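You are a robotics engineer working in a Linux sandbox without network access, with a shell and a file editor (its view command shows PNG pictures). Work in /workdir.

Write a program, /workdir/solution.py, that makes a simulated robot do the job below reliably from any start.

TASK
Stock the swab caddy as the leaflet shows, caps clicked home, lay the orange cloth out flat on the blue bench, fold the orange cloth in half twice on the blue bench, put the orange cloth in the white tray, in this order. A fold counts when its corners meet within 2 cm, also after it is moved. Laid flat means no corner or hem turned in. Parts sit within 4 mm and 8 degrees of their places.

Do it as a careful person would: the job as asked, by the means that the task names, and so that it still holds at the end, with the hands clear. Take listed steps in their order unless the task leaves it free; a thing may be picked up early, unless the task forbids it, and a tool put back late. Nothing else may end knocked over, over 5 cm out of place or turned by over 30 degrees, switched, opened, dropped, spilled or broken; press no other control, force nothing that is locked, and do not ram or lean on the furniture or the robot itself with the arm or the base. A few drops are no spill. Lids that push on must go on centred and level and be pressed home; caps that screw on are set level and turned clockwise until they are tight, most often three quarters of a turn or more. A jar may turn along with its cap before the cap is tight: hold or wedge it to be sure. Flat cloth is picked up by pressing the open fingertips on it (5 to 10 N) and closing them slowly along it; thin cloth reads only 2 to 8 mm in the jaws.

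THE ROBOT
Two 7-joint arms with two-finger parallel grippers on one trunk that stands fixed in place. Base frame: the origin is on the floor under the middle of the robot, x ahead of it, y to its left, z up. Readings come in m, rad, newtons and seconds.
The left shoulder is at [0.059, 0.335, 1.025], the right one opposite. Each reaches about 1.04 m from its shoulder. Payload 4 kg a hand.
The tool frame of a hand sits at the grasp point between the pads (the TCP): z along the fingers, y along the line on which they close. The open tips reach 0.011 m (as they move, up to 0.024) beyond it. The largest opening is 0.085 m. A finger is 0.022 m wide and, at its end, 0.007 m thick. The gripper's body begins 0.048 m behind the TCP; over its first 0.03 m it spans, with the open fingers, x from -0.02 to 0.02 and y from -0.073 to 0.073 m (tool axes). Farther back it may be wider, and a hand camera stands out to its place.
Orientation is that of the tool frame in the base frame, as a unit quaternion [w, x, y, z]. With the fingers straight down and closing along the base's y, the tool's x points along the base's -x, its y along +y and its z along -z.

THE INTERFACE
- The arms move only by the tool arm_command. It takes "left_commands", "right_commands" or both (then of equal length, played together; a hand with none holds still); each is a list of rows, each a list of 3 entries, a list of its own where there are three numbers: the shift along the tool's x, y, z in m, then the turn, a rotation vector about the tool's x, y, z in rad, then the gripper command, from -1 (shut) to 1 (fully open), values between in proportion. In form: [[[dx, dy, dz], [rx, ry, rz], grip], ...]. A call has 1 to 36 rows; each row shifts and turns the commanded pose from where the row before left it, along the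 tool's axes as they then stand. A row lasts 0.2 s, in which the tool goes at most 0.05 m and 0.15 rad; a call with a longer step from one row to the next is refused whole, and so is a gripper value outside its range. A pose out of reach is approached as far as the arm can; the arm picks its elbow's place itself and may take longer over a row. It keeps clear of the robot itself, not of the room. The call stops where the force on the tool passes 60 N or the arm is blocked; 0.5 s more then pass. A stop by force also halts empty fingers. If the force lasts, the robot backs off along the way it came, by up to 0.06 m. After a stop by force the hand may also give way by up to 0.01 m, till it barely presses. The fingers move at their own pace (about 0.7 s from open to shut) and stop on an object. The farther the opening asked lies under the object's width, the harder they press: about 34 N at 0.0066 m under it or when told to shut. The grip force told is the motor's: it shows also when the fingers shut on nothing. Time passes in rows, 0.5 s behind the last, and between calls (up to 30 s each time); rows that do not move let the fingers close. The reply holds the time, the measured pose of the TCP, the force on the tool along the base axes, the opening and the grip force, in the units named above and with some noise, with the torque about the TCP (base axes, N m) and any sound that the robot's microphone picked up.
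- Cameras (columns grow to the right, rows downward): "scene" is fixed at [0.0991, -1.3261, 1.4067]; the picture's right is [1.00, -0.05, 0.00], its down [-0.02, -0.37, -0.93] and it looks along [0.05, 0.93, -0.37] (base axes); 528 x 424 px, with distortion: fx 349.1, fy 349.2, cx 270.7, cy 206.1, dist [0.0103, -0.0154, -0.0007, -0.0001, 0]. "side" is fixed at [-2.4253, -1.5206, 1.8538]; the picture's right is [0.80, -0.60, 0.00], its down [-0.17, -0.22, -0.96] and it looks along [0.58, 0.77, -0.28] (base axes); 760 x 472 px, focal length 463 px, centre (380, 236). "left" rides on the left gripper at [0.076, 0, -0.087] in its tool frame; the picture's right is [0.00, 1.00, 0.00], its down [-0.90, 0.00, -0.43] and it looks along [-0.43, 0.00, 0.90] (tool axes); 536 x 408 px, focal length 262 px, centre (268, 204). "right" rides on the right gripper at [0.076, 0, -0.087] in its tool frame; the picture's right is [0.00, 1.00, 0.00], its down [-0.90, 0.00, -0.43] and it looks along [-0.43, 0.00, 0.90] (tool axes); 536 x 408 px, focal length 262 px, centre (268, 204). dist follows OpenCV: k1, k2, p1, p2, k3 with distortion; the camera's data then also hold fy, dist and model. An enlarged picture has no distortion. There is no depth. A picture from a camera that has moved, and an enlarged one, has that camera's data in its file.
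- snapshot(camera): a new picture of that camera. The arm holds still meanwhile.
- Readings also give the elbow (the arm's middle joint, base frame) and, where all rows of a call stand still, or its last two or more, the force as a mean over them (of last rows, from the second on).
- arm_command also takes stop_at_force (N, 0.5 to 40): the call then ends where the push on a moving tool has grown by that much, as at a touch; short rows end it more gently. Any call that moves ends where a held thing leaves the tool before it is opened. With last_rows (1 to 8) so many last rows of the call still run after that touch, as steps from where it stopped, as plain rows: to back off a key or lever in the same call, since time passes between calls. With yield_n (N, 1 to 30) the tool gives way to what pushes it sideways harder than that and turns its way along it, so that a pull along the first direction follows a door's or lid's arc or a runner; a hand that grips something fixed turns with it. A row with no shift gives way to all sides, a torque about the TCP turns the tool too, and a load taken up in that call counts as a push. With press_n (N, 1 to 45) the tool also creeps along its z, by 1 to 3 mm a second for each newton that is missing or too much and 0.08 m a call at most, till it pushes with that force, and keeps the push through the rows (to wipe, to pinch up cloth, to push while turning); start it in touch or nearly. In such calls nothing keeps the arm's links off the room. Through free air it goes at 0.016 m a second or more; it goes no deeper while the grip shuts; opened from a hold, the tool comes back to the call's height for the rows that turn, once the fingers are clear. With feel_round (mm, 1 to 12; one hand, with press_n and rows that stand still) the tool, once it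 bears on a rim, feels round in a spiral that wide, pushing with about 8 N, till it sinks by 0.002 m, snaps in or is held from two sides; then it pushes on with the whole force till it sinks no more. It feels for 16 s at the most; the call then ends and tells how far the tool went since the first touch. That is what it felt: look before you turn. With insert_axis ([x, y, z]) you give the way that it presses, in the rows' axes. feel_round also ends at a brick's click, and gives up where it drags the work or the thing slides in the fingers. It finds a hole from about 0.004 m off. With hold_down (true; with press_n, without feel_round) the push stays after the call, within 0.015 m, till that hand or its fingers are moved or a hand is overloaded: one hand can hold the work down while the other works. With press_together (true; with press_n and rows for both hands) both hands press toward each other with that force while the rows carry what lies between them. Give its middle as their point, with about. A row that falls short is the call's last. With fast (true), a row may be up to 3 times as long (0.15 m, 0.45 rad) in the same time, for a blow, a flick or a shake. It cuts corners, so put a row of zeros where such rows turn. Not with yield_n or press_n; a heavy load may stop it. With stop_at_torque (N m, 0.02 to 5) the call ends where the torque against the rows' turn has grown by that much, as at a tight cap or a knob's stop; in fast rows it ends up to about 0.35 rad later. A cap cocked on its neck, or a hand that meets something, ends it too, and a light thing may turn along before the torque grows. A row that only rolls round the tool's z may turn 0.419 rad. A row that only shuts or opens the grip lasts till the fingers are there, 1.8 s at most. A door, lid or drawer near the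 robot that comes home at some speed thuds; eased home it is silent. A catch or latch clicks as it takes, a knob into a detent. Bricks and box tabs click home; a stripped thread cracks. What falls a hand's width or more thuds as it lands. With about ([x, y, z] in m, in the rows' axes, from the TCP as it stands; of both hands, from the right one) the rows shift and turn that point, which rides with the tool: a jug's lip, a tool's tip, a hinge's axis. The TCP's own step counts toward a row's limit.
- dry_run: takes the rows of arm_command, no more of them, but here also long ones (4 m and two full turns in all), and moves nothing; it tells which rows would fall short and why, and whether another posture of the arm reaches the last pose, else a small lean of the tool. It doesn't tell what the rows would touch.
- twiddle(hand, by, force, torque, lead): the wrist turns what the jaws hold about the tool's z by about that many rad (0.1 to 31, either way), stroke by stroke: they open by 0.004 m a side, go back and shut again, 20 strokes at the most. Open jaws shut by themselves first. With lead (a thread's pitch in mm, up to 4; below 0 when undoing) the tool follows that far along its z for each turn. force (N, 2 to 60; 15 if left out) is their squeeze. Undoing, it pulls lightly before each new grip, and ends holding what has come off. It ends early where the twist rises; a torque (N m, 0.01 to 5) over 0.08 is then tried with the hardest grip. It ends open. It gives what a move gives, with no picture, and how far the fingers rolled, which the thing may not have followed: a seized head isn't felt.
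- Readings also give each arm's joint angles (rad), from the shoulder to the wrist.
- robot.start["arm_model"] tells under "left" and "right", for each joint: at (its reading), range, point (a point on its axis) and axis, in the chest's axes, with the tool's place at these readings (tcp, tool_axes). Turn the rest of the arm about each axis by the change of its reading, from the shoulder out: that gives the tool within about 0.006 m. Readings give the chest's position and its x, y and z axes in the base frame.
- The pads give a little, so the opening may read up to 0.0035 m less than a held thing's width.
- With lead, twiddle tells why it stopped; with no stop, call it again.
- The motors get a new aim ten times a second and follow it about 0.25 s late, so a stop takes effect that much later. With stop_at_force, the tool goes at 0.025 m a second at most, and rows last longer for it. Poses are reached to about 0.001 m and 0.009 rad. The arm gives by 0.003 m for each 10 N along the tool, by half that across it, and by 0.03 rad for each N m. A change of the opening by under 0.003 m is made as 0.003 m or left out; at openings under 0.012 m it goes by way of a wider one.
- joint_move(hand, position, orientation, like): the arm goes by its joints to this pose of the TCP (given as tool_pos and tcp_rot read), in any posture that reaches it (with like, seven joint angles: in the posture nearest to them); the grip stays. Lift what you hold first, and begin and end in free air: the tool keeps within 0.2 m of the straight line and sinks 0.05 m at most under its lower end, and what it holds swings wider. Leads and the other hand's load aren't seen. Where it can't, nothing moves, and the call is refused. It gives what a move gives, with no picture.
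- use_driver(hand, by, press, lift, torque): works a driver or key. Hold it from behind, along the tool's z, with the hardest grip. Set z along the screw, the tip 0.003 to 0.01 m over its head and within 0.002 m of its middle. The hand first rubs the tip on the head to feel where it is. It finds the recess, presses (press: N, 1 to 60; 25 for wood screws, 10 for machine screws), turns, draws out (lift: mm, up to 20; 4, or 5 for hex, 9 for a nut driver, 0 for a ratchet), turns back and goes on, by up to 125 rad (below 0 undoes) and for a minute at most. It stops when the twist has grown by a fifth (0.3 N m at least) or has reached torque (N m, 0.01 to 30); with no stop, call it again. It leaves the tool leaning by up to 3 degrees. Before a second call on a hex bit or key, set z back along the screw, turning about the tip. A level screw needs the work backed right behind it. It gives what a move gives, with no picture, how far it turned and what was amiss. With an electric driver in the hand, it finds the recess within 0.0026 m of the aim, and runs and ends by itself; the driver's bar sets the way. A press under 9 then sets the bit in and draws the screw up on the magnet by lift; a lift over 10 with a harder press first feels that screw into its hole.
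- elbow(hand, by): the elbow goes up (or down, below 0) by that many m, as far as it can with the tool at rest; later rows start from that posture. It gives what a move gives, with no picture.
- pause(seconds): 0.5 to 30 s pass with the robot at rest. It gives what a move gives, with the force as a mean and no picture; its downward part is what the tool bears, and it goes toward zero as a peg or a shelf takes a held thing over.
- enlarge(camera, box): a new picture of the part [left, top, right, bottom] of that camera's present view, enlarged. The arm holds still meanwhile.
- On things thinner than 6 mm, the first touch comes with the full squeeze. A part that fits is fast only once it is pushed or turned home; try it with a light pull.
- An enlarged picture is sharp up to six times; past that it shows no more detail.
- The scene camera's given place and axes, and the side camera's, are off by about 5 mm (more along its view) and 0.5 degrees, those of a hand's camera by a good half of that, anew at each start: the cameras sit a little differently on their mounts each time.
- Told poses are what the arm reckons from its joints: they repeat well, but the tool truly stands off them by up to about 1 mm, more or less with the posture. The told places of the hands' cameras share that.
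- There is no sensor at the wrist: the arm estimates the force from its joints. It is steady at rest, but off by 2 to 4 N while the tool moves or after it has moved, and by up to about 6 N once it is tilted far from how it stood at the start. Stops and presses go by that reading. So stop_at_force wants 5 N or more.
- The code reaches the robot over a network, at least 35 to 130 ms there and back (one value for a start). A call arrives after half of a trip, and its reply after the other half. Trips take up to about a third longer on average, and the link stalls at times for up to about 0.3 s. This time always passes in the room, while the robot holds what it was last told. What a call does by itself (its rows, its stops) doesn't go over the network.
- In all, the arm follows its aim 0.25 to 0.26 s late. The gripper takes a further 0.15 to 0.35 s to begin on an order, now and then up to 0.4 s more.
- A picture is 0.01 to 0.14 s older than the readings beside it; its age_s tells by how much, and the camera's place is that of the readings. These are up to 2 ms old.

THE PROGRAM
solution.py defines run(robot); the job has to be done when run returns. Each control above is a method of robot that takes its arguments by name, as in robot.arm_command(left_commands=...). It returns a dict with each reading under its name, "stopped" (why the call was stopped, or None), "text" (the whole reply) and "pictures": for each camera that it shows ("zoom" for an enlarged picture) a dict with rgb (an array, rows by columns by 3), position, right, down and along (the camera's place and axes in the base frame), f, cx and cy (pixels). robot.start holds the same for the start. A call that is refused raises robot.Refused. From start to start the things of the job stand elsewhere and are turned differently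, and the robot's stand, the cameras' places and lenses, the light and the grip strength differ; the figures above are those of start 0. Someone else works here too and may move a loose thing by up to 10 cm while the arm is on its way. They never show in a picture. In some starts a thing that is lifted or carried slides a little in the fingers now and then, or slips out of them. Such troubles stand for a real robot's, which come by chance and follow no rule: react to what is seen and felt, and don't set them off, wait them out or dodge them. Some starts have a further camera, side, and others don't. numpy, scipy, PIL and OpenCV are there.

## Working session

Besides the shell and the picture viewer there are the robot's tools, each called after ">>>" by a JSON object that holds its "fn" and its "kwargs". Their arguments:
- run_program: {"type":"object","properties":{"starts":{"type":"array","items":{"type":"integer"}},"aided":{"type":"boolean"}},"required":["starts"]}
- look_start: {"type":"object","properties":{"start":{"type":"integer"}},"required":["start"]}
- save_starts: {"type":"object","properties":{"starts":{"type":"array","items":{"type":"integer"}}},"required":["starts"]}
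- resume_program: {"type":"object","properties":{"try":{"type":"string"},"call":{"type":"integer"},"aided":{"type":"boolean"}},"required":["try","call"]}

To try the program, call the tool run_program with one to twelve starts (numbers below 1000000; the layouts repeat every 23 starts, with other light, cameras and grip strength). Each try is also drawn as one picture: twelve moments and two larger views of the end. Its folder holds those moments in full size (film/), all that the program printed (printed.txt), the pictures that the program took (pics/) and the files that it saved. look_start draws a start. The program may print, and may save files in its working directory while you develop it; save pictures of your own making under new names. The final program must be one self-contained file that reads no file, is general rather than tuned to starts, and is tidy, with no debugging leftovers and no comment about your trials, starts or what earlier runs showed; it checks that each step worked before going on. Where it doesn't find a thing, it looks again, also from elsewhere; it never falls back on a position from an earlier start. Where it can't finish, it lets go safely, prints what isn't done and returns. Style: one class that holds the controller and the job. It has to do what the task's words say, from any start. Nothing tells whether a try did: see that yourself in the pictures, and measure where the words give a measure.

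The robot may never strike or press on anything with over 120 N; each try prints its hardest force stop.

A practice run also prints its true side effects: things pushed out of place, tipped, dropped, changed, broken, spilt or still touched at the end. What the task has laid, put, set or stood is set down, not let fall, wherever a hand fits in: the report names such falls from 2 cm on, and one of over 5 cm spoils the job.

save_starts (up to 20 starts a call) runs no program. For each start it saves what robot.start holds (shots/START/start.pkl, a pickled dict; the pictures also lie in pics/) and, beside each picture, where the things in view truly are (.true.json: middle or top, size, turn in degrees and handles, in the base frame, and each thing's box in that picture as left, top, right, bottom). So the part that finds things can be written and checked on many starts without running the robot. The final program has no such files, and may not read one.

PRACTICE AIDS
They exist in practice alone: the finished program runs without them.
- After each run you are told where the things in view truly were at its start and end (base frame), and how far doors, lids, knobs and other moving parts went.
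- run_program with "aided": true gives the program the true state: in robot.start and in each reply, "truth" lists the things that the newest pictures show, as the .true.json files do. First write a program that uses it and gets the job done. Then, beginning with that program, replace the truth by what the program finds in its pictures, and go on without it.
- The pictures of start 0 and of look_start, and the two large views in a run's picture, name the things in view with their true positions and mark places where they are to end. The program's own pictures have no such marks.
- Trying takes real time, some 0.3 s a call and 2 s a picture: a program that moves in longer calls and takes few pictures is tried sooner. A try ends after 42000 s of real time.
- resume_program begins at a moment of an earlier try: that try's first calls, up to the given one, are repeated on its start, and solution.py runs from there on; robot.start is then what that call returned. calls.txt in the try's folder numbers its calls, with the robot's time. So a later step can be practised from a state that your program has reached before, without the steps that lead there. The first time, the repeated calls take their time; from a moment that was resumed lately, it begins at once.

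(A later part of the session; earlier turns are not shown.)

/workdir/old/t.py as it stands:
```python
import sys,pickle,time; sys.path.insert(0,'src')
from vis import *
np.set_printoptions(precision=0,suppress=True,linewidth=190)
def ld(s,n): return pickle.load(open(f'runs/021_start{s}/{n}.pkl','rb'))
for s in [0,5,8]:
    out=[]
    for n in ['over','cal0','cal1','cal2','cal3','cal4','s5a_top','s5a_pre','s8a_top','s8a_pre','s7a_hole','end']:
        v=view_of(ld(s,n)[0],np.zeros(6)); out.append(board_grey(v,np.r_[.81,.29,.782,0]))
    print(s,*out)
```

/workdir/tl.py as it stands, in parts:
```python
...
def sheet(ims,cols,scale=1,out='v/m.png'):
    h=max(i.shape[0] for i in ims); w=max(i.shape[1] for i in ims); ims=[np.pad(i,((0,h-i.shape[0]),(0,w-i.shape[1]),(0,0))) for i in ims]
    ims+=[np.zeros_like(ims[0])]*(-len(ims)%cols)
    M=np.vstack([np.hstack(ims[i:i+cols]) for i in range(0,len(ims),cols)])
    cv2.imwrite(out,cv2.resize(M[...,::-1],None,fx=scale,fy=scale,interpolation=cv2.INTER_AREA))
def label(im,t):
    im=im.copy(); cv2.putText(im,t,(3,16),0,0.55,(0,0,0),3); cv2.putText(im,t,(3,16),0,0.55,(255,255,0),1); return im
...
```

```bash
cd /workdir && cat src/dev.py x_cl.py s.sh fs.py ed.py; cat x_cad.py | head -60
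```

```text
# ======================= development harness =======================
import pickle as _pk, sys as _sys, time as _time, functools as _ft, traceback as _tb
np.set_printoptions(precision=4, suppress=True, linewidth=200)
_LOG = open('log.txt', 'w', buffering=1)
_STACK = []
def _fmt(v):
    if isinstance(v, SimpleNamespace):
        if hasattr(v, 'rgb'): return '<view>'
        return '{' + ' '.join(f'{k}={_fmt(x)}' for k, x in vars(v).items()) + '}'
    if isinstance(v, np.ndarray): return np.array2string(v, precision=4).replace('\n', '') if v.size < 13 else f'<{v.shape}>'
    if isinstance(v, (tuple, list)): return '(' + ', '.join(map(_fmt, v)) + ')' if len(v) < 13 else f'<{len(v)} items>'
    if isinstance(v, dict): return '<pic>' if 'rgb' in v else '{' + ' '.join(f'{k}:{_fmt(x)}' for k, x in v.items()) + '}'
    if isinstance(v, (float, np.floating)): return f'{v:.4g}'
    if callable(v): return '<f>'
    return str(v)
def note(*a): print('  ' * len(_STACK) + ' '.join(map(_fmt, a)), file=_LOG)
class _Proxy:
    def __init__(s, robot): s._r = robot; s.start = robot.start; s.Refused = robot.Refused; s.n = DEV.get('first', 0); s.truth = robot.start.get('truth'); s.job = None
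    def __getattr__(s, name):
        def call(**k):
            r = getattr(s._r, name)(**k); s.n += 1
            if r.get('truth'): s.truth = r['truth']
            if name in ('snapshot', 'enlarge'):
                p = r['pictures']['zoom' if name == 'enlarge' else k['camera']]; tag = '%04d_%s' % (s.n, _STACK[-1] if _STACK else 'top')
                _pk.dump(dict(pic=p, truth=r.get('truth'), cam=k['camera'], job={a: b for a, b in vars(s.job).items() if a != 'robot' and a != 'state'}, state={a: b for a, b in s.job.state.items() if a != 'pictures'}), open(tag + '.pkl', 'wb'))
                note('#%d' % s.n, 'pic', tag); DEV.get('on_pic', lambda *a: 0)(s, r)
            elif name != 'pause' and 'time' in r:
                hs = [h for h in HANDS if h + '_commands' in k or k.get('hand') == h]
                note('#%d' % s.n, 't%.1f' % r['time'], *['%s %s F%s op %.4f' % (h[0], r[h + '_tool_pos'], r[h + '_force'], r[h + '_opening']) for h in hs],
                     *['%s=%s' % (a, _fmt(b)) for a, b in k.items() if a in ('stop_at_force', 'press_n', 'feel_round')], ('STOP ' + r['stopped'][:70]) if r['stopped'] else '', ('HEARD ' + str(r['heard'])) if r.get('heard') else '', *['SHORT ' + l[:6] + l[l.find('(row'):][:110] for l in r['text'].split('\n') if 'out of reach' in l or 'fell short' in l], *(['Q' + str(np.round(r[h + '_joint angles'], 1)) for h in hs] if DEV.get('joints') else []))
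            return r
        return call
def _trace(f, name):
    @_ft.wraps(f)
    def g(*a, **k):
        note('>', name, *[x for x in a if not isinstance(x, Job)]); _STACK.append(name)
        try: r = f(*a, **k)
        finally: _STACK.pop()
        note('<', name, r); DEV.get('after_' + name, lambda *a: 0)(r, *a); return r
    return g
def _trace1(f, name):
    def g(*a, **k):
        r = f(*a, **k); note('=', name, [x for x in a if isinstance(x, (str, bool))], r); return r
    return g
DEV = {}
def _install():
    quiet = {'pose', 'row', 'play', 'move', 'move_both', 'shift', 'feel', 'travel', 'set_opening', 'look', 'seat', 'obstacles', 'hold_position', 'room', 'holds', 'note_grip', 'tell_colours', 'cloth_mask', 'cloth_outline', 'has_cloth', 'park','lane','fingertips','abreast','plan_pair', 'pinch_angles', 'run', '__init__'} | DEV.get('quiet', set())
    for n, f in list(vars(Job).items()):
        if callable(f) and n not in quiet: setattr(Job, n, _trace(f, n))
    for n in ['fit_caddy', 'find_part', 'find_rim', 'find_held'] + DEV.get('loud', []): globals()[n] = _trace1(globals()[n], n)
def run(robot):
    _install(); p = _Proxy(robot); job = Job(p); p.job = job
    try: DEV.get('main', Job.run)(job)
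    except Exception:
        note(_tb.format_exc())
def C(job, tag='', snap=None):
    if snap: job.robot.snapshot(camera=snap)
    for t in job.robot.truth or []:
        if t['name']=='orange cloth':
            note('TRUE',tag,str(np.round(np.array(t['own_corners'])*1000-[0,0,740]).astype(int).tolist()).replace(' ',''),'open',t['lies_open'],'top',round(t['top_z']*1000-740), {k:v for k,v in t.items() if k not in ('name','centre','corners','top_z','own_corners','lies_open','box')} or '')
            return np.array(t['own_corners'])
def adopt(job):
    for h in HANDS: job.opening[h]=job.state[h+'_opening'] if job.state[h+'_grip_force']<5 else 0.0
    job.bench=0.74
def shot(job,hand,target,radius,tag):
    _STACK.append(tag); v=job.look(hand,np.array(target),radius); _STACK.pop(); return C(job,tag)
def pairs(c,P):
    note('PAIRS',*['%.0f/%.0f'%(1000*length((c[i]-c[j])[:2]),1000*length(c[i]-c[j])) for i,j in P])
def sides(job,c,tag,ks):
    job.park(*HANDS)
    for k in ks:
        h='right' if c[k][1]<0 else 'left'; a=attitude(-40*SIDE[h],50); tg=at_height(c[k],0.75)
        job.move(h,within_reach(h,viewpoint(tg,a,0.3,130),a)); shot(job,h,tg,0.06,tag); job.park(h)
def pretend(job,stocked=True):
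    job.bench=0.74; job.caddy=np.array([.81,.29,.782,0.]); job.stocked=list(LEAFLET) if stocked else []; job.holders=[(np.array([-0.21,-0.086]),0.076),(np.array([-0.21,-0.032]),0.076)]
def after_see(o,job):
    c=C(job,'seen')
    if c is not None and o is not None and has_shape(o,2): pairs(c,ALL)
    if o is not None:
        b=fit_corners(o); note('NOTE area %.3f'%(area_of(o)/0.09),'sides',np.round(1000*length(b-np.roll(b,-1,0))),'gaps',np.round([1000*length(o-q).min() for q in b]),'front %.3f lane %.3f'%(job.front,job.lane()))
DEV.update(after_see_cloth=after_see)
DEV.update(after_see_beside=lambda o,job,h: C(job,'beside'), quiet={'splay','overview','beyond_tray','do_cloth','jaw','reach','draw','lift','note_tray','release'})
ALL=[(0,1),(2,3),(0,3),(1,2),(0,2),(1,3)]
def sc(job,tag,box=[350,165,450,265]):
    _STACK.append(tag); job.robot.enlarge(camera='scene',box=box); _STACK.pop(); return C(job,tag)

_Sb=Setback.__init__
def _sb(self,*a): note('NOTE Setback',*a); _Sb(self,*a)
Setback.__init__=_sb
IDS={(0.51, 0.186): 0, (0.508, 0.192): 1, (0.488, 0.238): 2, (0.306, 0.574): 3, (0.526, 0.281): 4, (0.482, 0.251): 5, (0.486, 0.243): 6, (0.394, 0.664): 7, (0.495, 0.225): 9, (0.502, 0.208): 10, (0.398, 0.661): 18, (0.514, 0.176): 12, (0.426, 0.171): 16, (0.484, 0.246): 17, (0.306, 0.576): 22}
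def ID(job): return IDS[min(IDS,key=lambda k:length(np.subtract(k,job.robot.start['left_tool_pos'][:2])))]
#!/bin/bash
# s.sh RUN [starts...]: one line per look
for d in runs/$1*; do echo "== ${d#runs/}"; grep -hE "SHORT|STOP|TRUE seen|PAIRS|Error|NOTE (Set|area)|^> (lay|fold|smo|put_a)|^  > (open_up|hang)|Unfinished:" $d/log.txt | grep -v "stop_at_force" | sed -E 's/^ +//; s/  +/ /g; s/front.*//; s/TRUE seen //; s/NOTE //; s/<\([0-9]+, 2\)>//; s/hang \[.*/hang/; s/^(#[0-9]+) .*(SHORT|STOP)/\1 \2/; s/\. / /g; s/\.\]/]/g; s/> //; s/area [0-9.]+ sides //; s/lay_flat//' | if [ -z "$FULL" ]; then sed -E 's/^\[\[.*\]\] open/[[/'; else cat; fi | cut -c1-100 | awk '{ if ($0 ~ /^\[\[/) printf "\n%s", $0; else if (length($0)>1) printf " | %s", $0 }' | sed 's/^\[\[ //'; echo; done
# fold statistics: sight error and landing error of the held corners
import re
from tl import *
for d in sorted(glob.glob(f'runs/{sys.argv[1]}*')):
    L=open(d+'/log.txt').read()
    for m in re.finditer(r'^> fold \S+ \S+ (\d)\n(.*?)^< fold',L,re.S|re.M):
        b=m.group(2); pics=re.findall(r'pic (\d+_sight_tip)',b); tips=[np.fromstring(x,sep=' ') for x in re.findall(r'< sight_tip \[(.*?)\]',b)]
        if len(pics)<4: continue
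        cs=lambda f:np.array([t for t in ld(f)['truth'] if t['name']=='orange cloth'][0]['own_corners'])*1000-[0,0,740]
        a=cs(f'{d}/{pics[3]}.pkl'); nxt=[f for f in sorted(glob.glob(d+'/*see_cloth.pkl')) if f.split('/')[-1]>pics[3]][0]; e=cs(nxt)
        hi=sorted(np.flatnonzero(a[:,2]>40),key=lambda k:-a[k,1]); lo=sorted(np.flatnonzero(a[:,2]<40),key=lambda k:-a[k,1])
        if len(hi)!=2: print(d,'odd',a); continue
        f=int(m.group(1)); se=[1000*tips[2+k]-a[lo[k],:2] for k in (0,1)] if not f else [1000*tips[3]-a[lo,:2].mean(0)]
        print(d[5:].ljust(12),f,'depth %.1f'%(1000*float(re.search(r'< take_hem (\S+)',b).group(1))),'held x,z',*[a[k,[0,2]].round().astype(int) for k in hi],'sight',*np.round(se).astype(int),'low moved',*[np.round(e[k]-a[k])[:2].astype(int) for k in lo],'top-low',*[np.round(e[h]-e[l]).astype(int) for h,l in zip(hi,lo)])
def sub(f,a,b):
    s=open('src/'+f).read(); assert s.count(a)==1,(f,s.count(a),a); open('src/'+f,'w').write(s.replace(a,b))
def between(f,a,b,new):
    s=open('src/'+f).read(); i=s.index(a); j=s.index(b,i+1) if b else len(s); open('src/'+f,'w').write(s[:i]+new+s[j:])
def _truth_near(job, kind, foot):
    T=[t for t in (job.robot.truth or []) if kind in t['name'] and 'foot_top_z' in t and t['size'][0]<0.11 and 'caddy' not in t['name'] and (kind!='spray' or 'cap' not in t['name']) and (kind!='swab' or 'tube' not in t['name'])]
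    return min(T,key=lambda t:np.linalg.norm(np.array(t['centre'][:2])-foot[:2])) if T else None
def _sight(r,job,hand,thing):
    t=_truth_near(job,thing.kind,thing.foot)
    if t: note('TRUE sight',thing.kind,((thing.foot+PARTS[thing.kind].length/2*thing.axis)-t['centre'])*1000,t['tilt'],t['yaw'])
def _fc(r,job,hand): note('TRUE caddy',(job.caddy-[.81,.29,.782,0])*[1000,1000,1000,1],job.mount[hand]*1000)
def _tc(r,job,view,hand):
    t=[t for t in job.robot.truth or [] if t['name']=='swab caddy']
    if t: note('TRUE track',(job.caddy[:2]-t[0]['centre'][:2])*1000,job.caddy[3]-t[0]['yaw']-90,t[0]['centre'])
def _pic(s,r):
    if _STACK[-1:]==['aim']:
        p=s.job.pose('left')[0]
        for t in r.get('truth') or []:
            if 'foot_top_z' in t and np.linalg.norm(t['centre'][:2]-p[:2])<0.03 and t['foot_top_z'][0]>0.785: note('TRUE held',t['name'],(t['centre']-p)*1000,t['tilt'])
DEV.update(after_sight=_sight,after_find_caddy=_fc,after_track_caddy=_tc,on_pic=_pic)
```

```bash
cd /workdir && ls runs | tail -12 && cat t.py tl.py pl.py sh.py && ls runs/065_start18 | tail -20
```

```text
064_start1
064_start2
064_start22
064_start5
065_start10
065_start14
065_start18
065_start20
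065_start22
065_start3
065_start5
065_start7
from tl import *
class R: start={}
for pat in ('runs/023_start17/*survey.pkl','runs/065_start18/*survey.pkl','runs/023_start20/*survey.pkl'):
    Ds=[ld(g) for g in sorted(glob.glob(pat))[-3:]]; job=Job(R); vars(job).update(Ds[-1]['job']); views=[D['view'] for D in Ds]
    it=iter(views); job.look=lambda *a:next(it); job.travel=lambda *a:0; job.track_caddy=lambda *a:0
    t=time.time(); job.survey('left'); print(pat,round(time.time()-t,1))
    for th in job.loose: print('  ',th.kind,np.round(1000*(th.foot+PARTS[th.kind].length/2*th.axis)),th.lying and round(bearing(th.axis)),round(th.score,2))
    print([(t['centre'],t['yaw']) for t in Ds[-1]['truth'] if t.get('tilt',0)>45])
import sys,pickle,glob,time; sys.path.insert(0,'src')
from lib import *
np.set_printoptions(precision=1,suppress=True,linewidth=190)
def ld(f):
    d=pickle.load(open(f,'rb')); d['view']=view_of(d['pic'],d['job']['mount'][d['cam']] if d['cam'] in HANDS else np.zeros(6)); return d
def sheet(ims,cols,scale=1,out='v/m.png'):
    h=max(i.shape[0] for i in ims); w=max(i.shape[1] for i in ims); ims=[np.pad(i,((0,h-i.shape[0]),(0,w-i.shape[1]),(0,0))) for i in ims]
    ims+=[np.zeros_like(ims[0])]*(-len(ims)%cols)
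    M=np.vstack([np.hstack(ims[i:i+cols]) for i in range(0,len(ims),cols)])
    cv2.imwrite(out,cv2.resize(M[...,::-1],None,fx=scale,fy=scale,interpolation=cv2.INTER_AREA))
def label(im,t):
    im=im.copy(); cv2.putText(im,t,(3,16),0,0.55,(0,0,0),3); cv2.putText(im,t,(3,16),0,0.55,(255,255,0),1); return im
def hide_caddy(v,m,caddy=np.array([.81,.29,.782,0])):
    pts=np.concatenate([from_caddy(caddy,grid([-.045,.045],[-.105,.105]))+dz*UP for dz in (0.005,-0.036)]); m=np.uint8(m)
    cv2.fillConvexPoly(m,cv2.convexHull(np.int32(project(v,pts))),0); return m
def draw_corners(v,o,cs,z=0.742,truth=None):
    im=v.rgb.copy(); cv2.polylines(im,[np.int32(project(v,at_height(o,z)))],True,(255,0,255),1)
    for c in cs:
        p=np.int32(project(v,at_height(c.tip,z))); cv2.line(im,p,np.int32(project(v,at_height(c.tip+0.02*c.inward,z))),(0,0,255),1)
        cv2.putText(im,'%.0f'%c.angle,p+[-10,-4],0,0.45,(0,0,0),1)
    for t in truth or []:
        for k,q in enumerate(t.get('own_corners',[])):
            p=np.int32(project(v,q)); cv2.circle(im,p,3,(255,0,0),-1); cv2.putText(im,str(k),p+[4,12],0,0.45,(200,0,0),1)
    return im
import sys; from tl import *
def plan(d,c=(0.68,-0.1),r=0.32,s=0.002):
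    v=d['view']; t=np.arange(-r,r,s); P=at_height(grid(c[0]-t,c[1]-t),0.742)
    im=np.uint8(np.nan_to_num(sample(v,v.rgb,P)).reshape(len(t),len(t),3))
    for tr in d['truth'] or []:
        for k,q in enumerate(tr.get('own_corners',[])):
            p=np.int32([(c[1]+r-q[1])/s,(c[0]+r-q[0])/s]); cv2.putText(im,str(k),p+[4,12],0,0.45,(200,0,0),1); cv2.circle(im,p,2,(255,0,0),-1)
    return im
if __name__=='__main__':
    fs=sorted(glob.glob(f'runs/{sys.argv[1].replace("/","") + ("" if "/" in sys.argv[1] else "*")}/*see_*.pkl'))
    if len(sys.argv)>4: fs=[f for f in fs if int(sys.argv[4])<=int(f.split('/')[-1][:4])<=int(sys.argv[5])]
    sheet([label(plan(ld(f)),f.split('_start')[1][:-4].replace('_see','')) for f in fs],int(sys.argv[2]),float(sys.argv[3]))
import sys; from tl import *
run=sys.argv[1]; cols=int(sys.argv[2]); sc=float(sys.argv[3]); fs=sorted(glob.glob(f'runs/{run}*/*.pkl'))
if len(sys.argv)>4: fs=[f for f in fs if int(sys.argv[4])<=int(f.split('/')[-1][:4])<=int(sys.argv[5])]
if len(sys.argv)>6: fs=[f for f in fs if any(k in f.split('/')[-1] for k in sys.argv[6].split(','))]
ims=[]
for f in fs:
    d=ld(f); v=d['view']; im=v.rgb
    if 'see_cloth' in f or 'sight_corner' in f or 'see_beside' in f:
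        o=outline_of(v,hide_caddy(v,orange_mask(v.rgb)),0.742)
        if o is not None: im=draw_corners(v,o,find_corners(o),truth=d['truth'])
    ims.append(label(im[:260] if 'see_cloth' in f or 'see_beside' in f else im,f.split('_start')[1][:-4]))
sheet(ims,cols,sc)
0115_sight.pkl
0119_sight.pkl
0123_sight.pkl
0128_aim.pkl
0130_aim.pkl
0141_is_home.pkl
0144_sight.pkl
0148_sight.pkl
0152_sight.pkl
0160_is_home.pkl
0163_survey.pkl
0166_survey.pkl
0169_survey.pkl
calls.txt
film
film.png
log.txt
pics
printed.txt
solution.py
```

View /workdir/start0/pics/000_left.png

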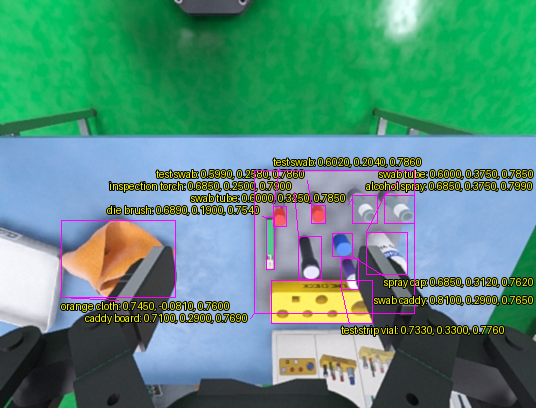

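View /workdir/start0/pics/000_scene.png

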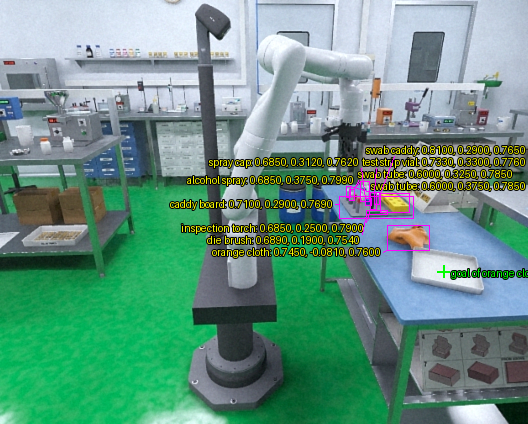

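```bash
cd /workdir && cp -r src old/src_066pre && grep -n -A45 "^> stock_part left swab right" runs/065_start18/log.txt | cut -c1-170 | sed -n 1,75p
```

```text
(no output)
```

```bash
cd /workdir && grep -l "HEARD.*thud" runs/*/log.txt | tr '\n' ' '; echo; grep -h "STOP" runs/*/log.txt | grep -v stop_at_force | sed -E 's/.*STOP //; s/[0-9.]+//g' | cut -c1-70 | sort | uniq -c | sort -rn | head; grep -l "left the\|leaves\|slipped" runs/*/log.txt | tr '\n' ' '
```

```text
runs/065_start18/log.txt runs/065_start7/log.txt 
      7 stopped in row  (right hand): the held thing left the tool; the comma 
      7 stopped in row  (left hand): it sank and bears again, or is held from 
      6 stopped in row  (left hand): the held thing left the tool; the comman 
      4 stopped in row  (right hand): the held thing left the tool; the comm 
      3 stopped in row  (left hand): the arm was blocked; the commanded pose  
      3 stopped in row  (left hand): the arm was blocked (arm near the other  
      3 stopped (right hand): the held thing left the tool; the commanded pose
      2 stopped in row  (left hand): the arm was blocked; the commanded pose 
      1 stopped in row  (right hand): the arm was blocked; the commanded pose 
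      1 stopped in row  (right hand): the arm was blocked; the commanded pos 
runs/023_start17/log.txt runs/023_start18/log.txt runs/038_start0/log.txt runs/040_start0/log.txt runs/054_start12/log.txt runs/054_start2/log.txt runs/062_start12/log.txt runs/062_start22/log.txt runs/062_start5/log.txt runs/064_start5/log.txt runs/065_start18/log.txt runs/065_start7/log.txt 
```

```bash
cd /workdir && grep -H "held thing left" runs/*/log.txt | sed -E 's/runs.//; s/.log.txt: +/ /' | cut -c1-150; echo; grep -n "^  > stock_part\|^> stock_part" runs/065_start18/log.txt | head -20; tail -5 runs/023_start18/log.txt | cut -c1-200
```

```text
023_start17 #71 t107.7 l [0.8153, 0.2614, 0.8484] F[0.4, 1.1, -2.0] op 0.0000 press_n=8 feel_round=4 STOP stopped in row 3 (left hand): the held thing
023_start18 #138 t177.8 l [0.7068, 0.3694, 0.8734] F[-1.0, -0.4, 0.6] op 0.0137 STOP stopped in row 5 (left hand): the held thing left the tool; the c
038_start0 #49 t148.5 l [0.795, 0.1085, 0.7705] F[0.8, 0.7, 1.5] op 0.0020 r [0.7939, -0.1113, 0.7688] F[0.2, -0.2, 1.2] op 0.0000 STOP stopped in row
040_start0 #89 t234.8 l [0.5659, 0.1185, 1.0609] F[-0.6, 1.1, -0.9] op 0.0020 r [0.5638, -0.1134, 1.061] F[-0.5, -1.0, -0.3] op 0.0000 STOP stopped in
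054_start12 #67 t139.1 l [0.8019, 0.1105, 0.9877] F[0.0, -2.8, -2.6] op 0.0019 r [0.8013, -0.1591, 0.9887] F[1.2, 1.4, -1.4] op 0.0000 STOP stopped in
054_start2 #66 t143.7 r [0.7463, -0.1857, 1.0044] F[0.3, 0.8, 1.0] op 0.0000 STOP stopped (right hand): the held thing left the tool; the commanded po
062_start12 #64 t135.8 r [0.5382, -0.2496, 1.059] F[1.3, 0.4, -0.8] op 0.0000 STOP stopped (right hand): the held thing left the tool; the commanded p
062_start12 #324 t671.4 r [0.6649, 0.0296, 1.1679] F[1.8, 0.1, -1.1] op 0.0000 STOP stopped in row 18 (right hand): the held thing left the tool; the 
062_start12 #493 t998.8 r [0.656, 0.0081, 0.9609] F[0.7, -0.7, -0.2] op 0.0000 STOP stopped in row 5 (right hand): the held thing left the tool; the c
062_start22 #56 t137.0 l [0.5605, 0.1415, 1.0921] F[-0.3, 1.7, 0.3] op 0.0020 r [0.5616, -0.142, 1.0919] F[1.7, -0.9, 1.4] op 0.0000 STOP stopped in r
062_start22 #324 t733.5 l [0.5604, 0.1415, 1.093] F[-0.5, 0.3, -0.7] op 0.0017 r [0.56, -0.1398, 1.0932] F[1.6, -0.1, -0.7] op 0.0000 STOP stopped in 
062_start22 #389 t886.1 l [0.7769, 0.1348, 0.8755] F[-1.7, 2.2, 0.6] op 0.0017 r [0.7771, -0.137, 0.8751] F[-0.3, -1.3, -3.0] op 0.0000 STOP stopped i
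062_start22 #567 t1288.0 l [0.5588, 0.1312, 1.0954] F[0.8, 0.1, -1.6] op 0.0020 r [0.5584, -0.1296, 1.0943] F[0.0, -0.6, 0.0] op 0.0000 STOP stopped i
062_start22 #716 t1622.7 l [0.5598, 0.1382, 1.0932] F[-1.0, -2.1, -0.9] op 0.0000 r [0.5599, -0.1373, 1.093] F[1.5, 0.0, -0.4] op 0.0024 STOP stopped 
062_start5 #64 t157.1 l [0.5596, 0.1304, 1.0938] F[0.2, 0.1, -0.3] op 0.0023 r [0.561, -0.1297, 1.0952] F[2.7, -1.4, 2.1] op 0.0000 STOP stopped in ro
062_start5 #125 t288.8 l [0.5646, 0.1538, 1.0931] F[0.2, -0.1, 1.5] op 0.0000 r [0.5638, -0.1476, 1.0924] F[1.7, -1.6, 1.0] op 0.0023 STOP stopped in 
062_start5 #163 t372.3 l [0.5599, 0.1644, 1.0945] F[0.6, 0.6, 0.1] op 0.0017 r [0.5586, -0.1598, 1.0937] F[0.6, 0.3, -0.1] op 0.0003 stop_at_force=5 S
062_start5 #507 t1120.3 l [0.4025, 0.1489, 1.0422] F[-0.6, 0.7, 1.2] op 0.0000 r [0.4012, -0.1461, 1.0432] F[1.3, -2.3, 1.4] op 0.0023 STOP stopped in
062_start5 #1018 t2005.2 r [0.5079, -0.1964, 1.0654] F[2.2, -2.7, 2.6] op 0.0000 STOP stopped (right hand): the held thing left the tool; the commande
064_start5 #143 t285.4 l [0.5052, 0.0441, 1.05] F[0.4, 0.6, -0.1] op 0.0003 r [0.5052, -0.0799, 1.0489] F[1.0, -2.3, 0.6] op 0.0036 STOP stopped in ro
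065_start18 #155 t195.6 l [0.6693, 0.2187, 0.9248] F[-1.1, 0.4, 2.2] op 0.0000 STOP stopped in row 9 (left hand): the held thing left the tool; the co
065_start7 #672 t1101.7 r [0.4672, 0.0611, 0.8199] F[0.1, 0.7, -1.8] op 0.0381 STOP stopped in row 5 (right hand): the held thing left the tool; the c

44:  > stock_part left tube left tube
143:  > stock_part left tube right tube
214:  > stock_part left swab left tube
273:  > stock_part left swab right tube
314:  > stock_part left swab right tube
    < locate {kind=brush foot=[0.6501 0.237  0.7542] axis=[1.    0.005 0.   ] lying=True score=0.9562}
    > plan_transfer left {kind=brush foot=[0.6501 0.237  0.7542] axis=[1.    0.005 0.   ] lying=True score=0.9562} [0.7888 0.2351 0.7537]
    < plan_transfer None
#261 t320.5 l [0.5993, 0.2899, 1.0409] F[-0.1, -0.3, 1.2] op 0.0847  
#263 pic 0263_top
```

```bash
cd /workdir && python3 sh.py 065_start18 3 0.7 160 170 survey
```

```text
(no output)
```

View /workdir/v/m.png

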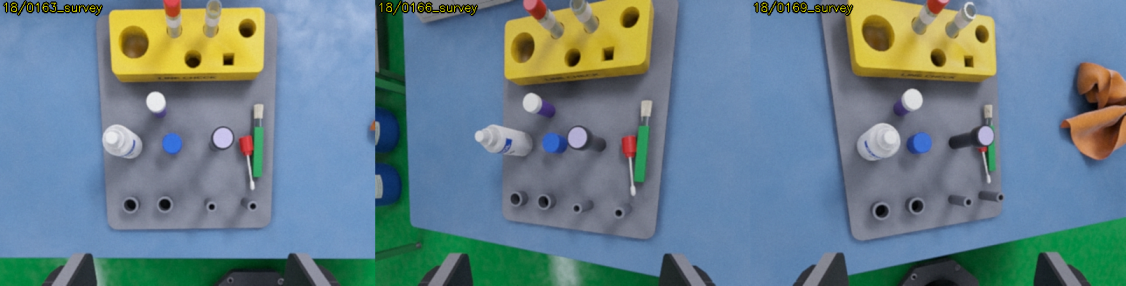

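```bash
cd /workdir && ls v | head -60; ls runs | head -20; ls runs/003*/pics | head -40
```

```text
a.png
m.png
m1.png
m2.png
m_left0.png
m_left1.png
m_right0.png
m_right1.png
mounts.pkl
o_a0.png
o_b0.png
o_b1.png
o_b2.png
003_start0
004_start0
005_start0
006_start0
007_start0
008_start0
009_start0
010_start0
011_start0
012_start0
013_start0
014_start0
015_start0
016_start0
017_start0
018_start0
019_start0
020_start1
020_start2
020_start3
000_left.json
000_left.png
000_right.json
000_right.png
000_scene.json
000_scene.png
000_side.json
000_side.png
002_left.json
002_left.png
003_zoom.json
003_zoom.png
005_left.json
005_left.png
006_zoom.json
006_zoom.png
007_zoom.json
007_zoom.png
008_zoom.json
008_zoom.png
009_zoom.json
009_zoom.png
010_zoom.json
010_zoom.png
013_left.json
013_left.png
014_zoom.json
014_zoom.png
016_left.json
016_left.png
019_left.json
019_left.png
020_zoom.json
020_zoom.png
022_right.json
022_right.png
023_zoom.json
023_zoom.png
024_zoom.json
024_zoom.png
```

```bash
cd /workdir && python3 - <<'E'
from tl import *
ims=[label(cv2.imread(f'runs/003_start0/pics/{n}_zoom.png')[...,::-1],n) for n in ('003','006','007','008','009','010')]
sheet(ims,3,0.8)
E
```

```text
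(no output)
```

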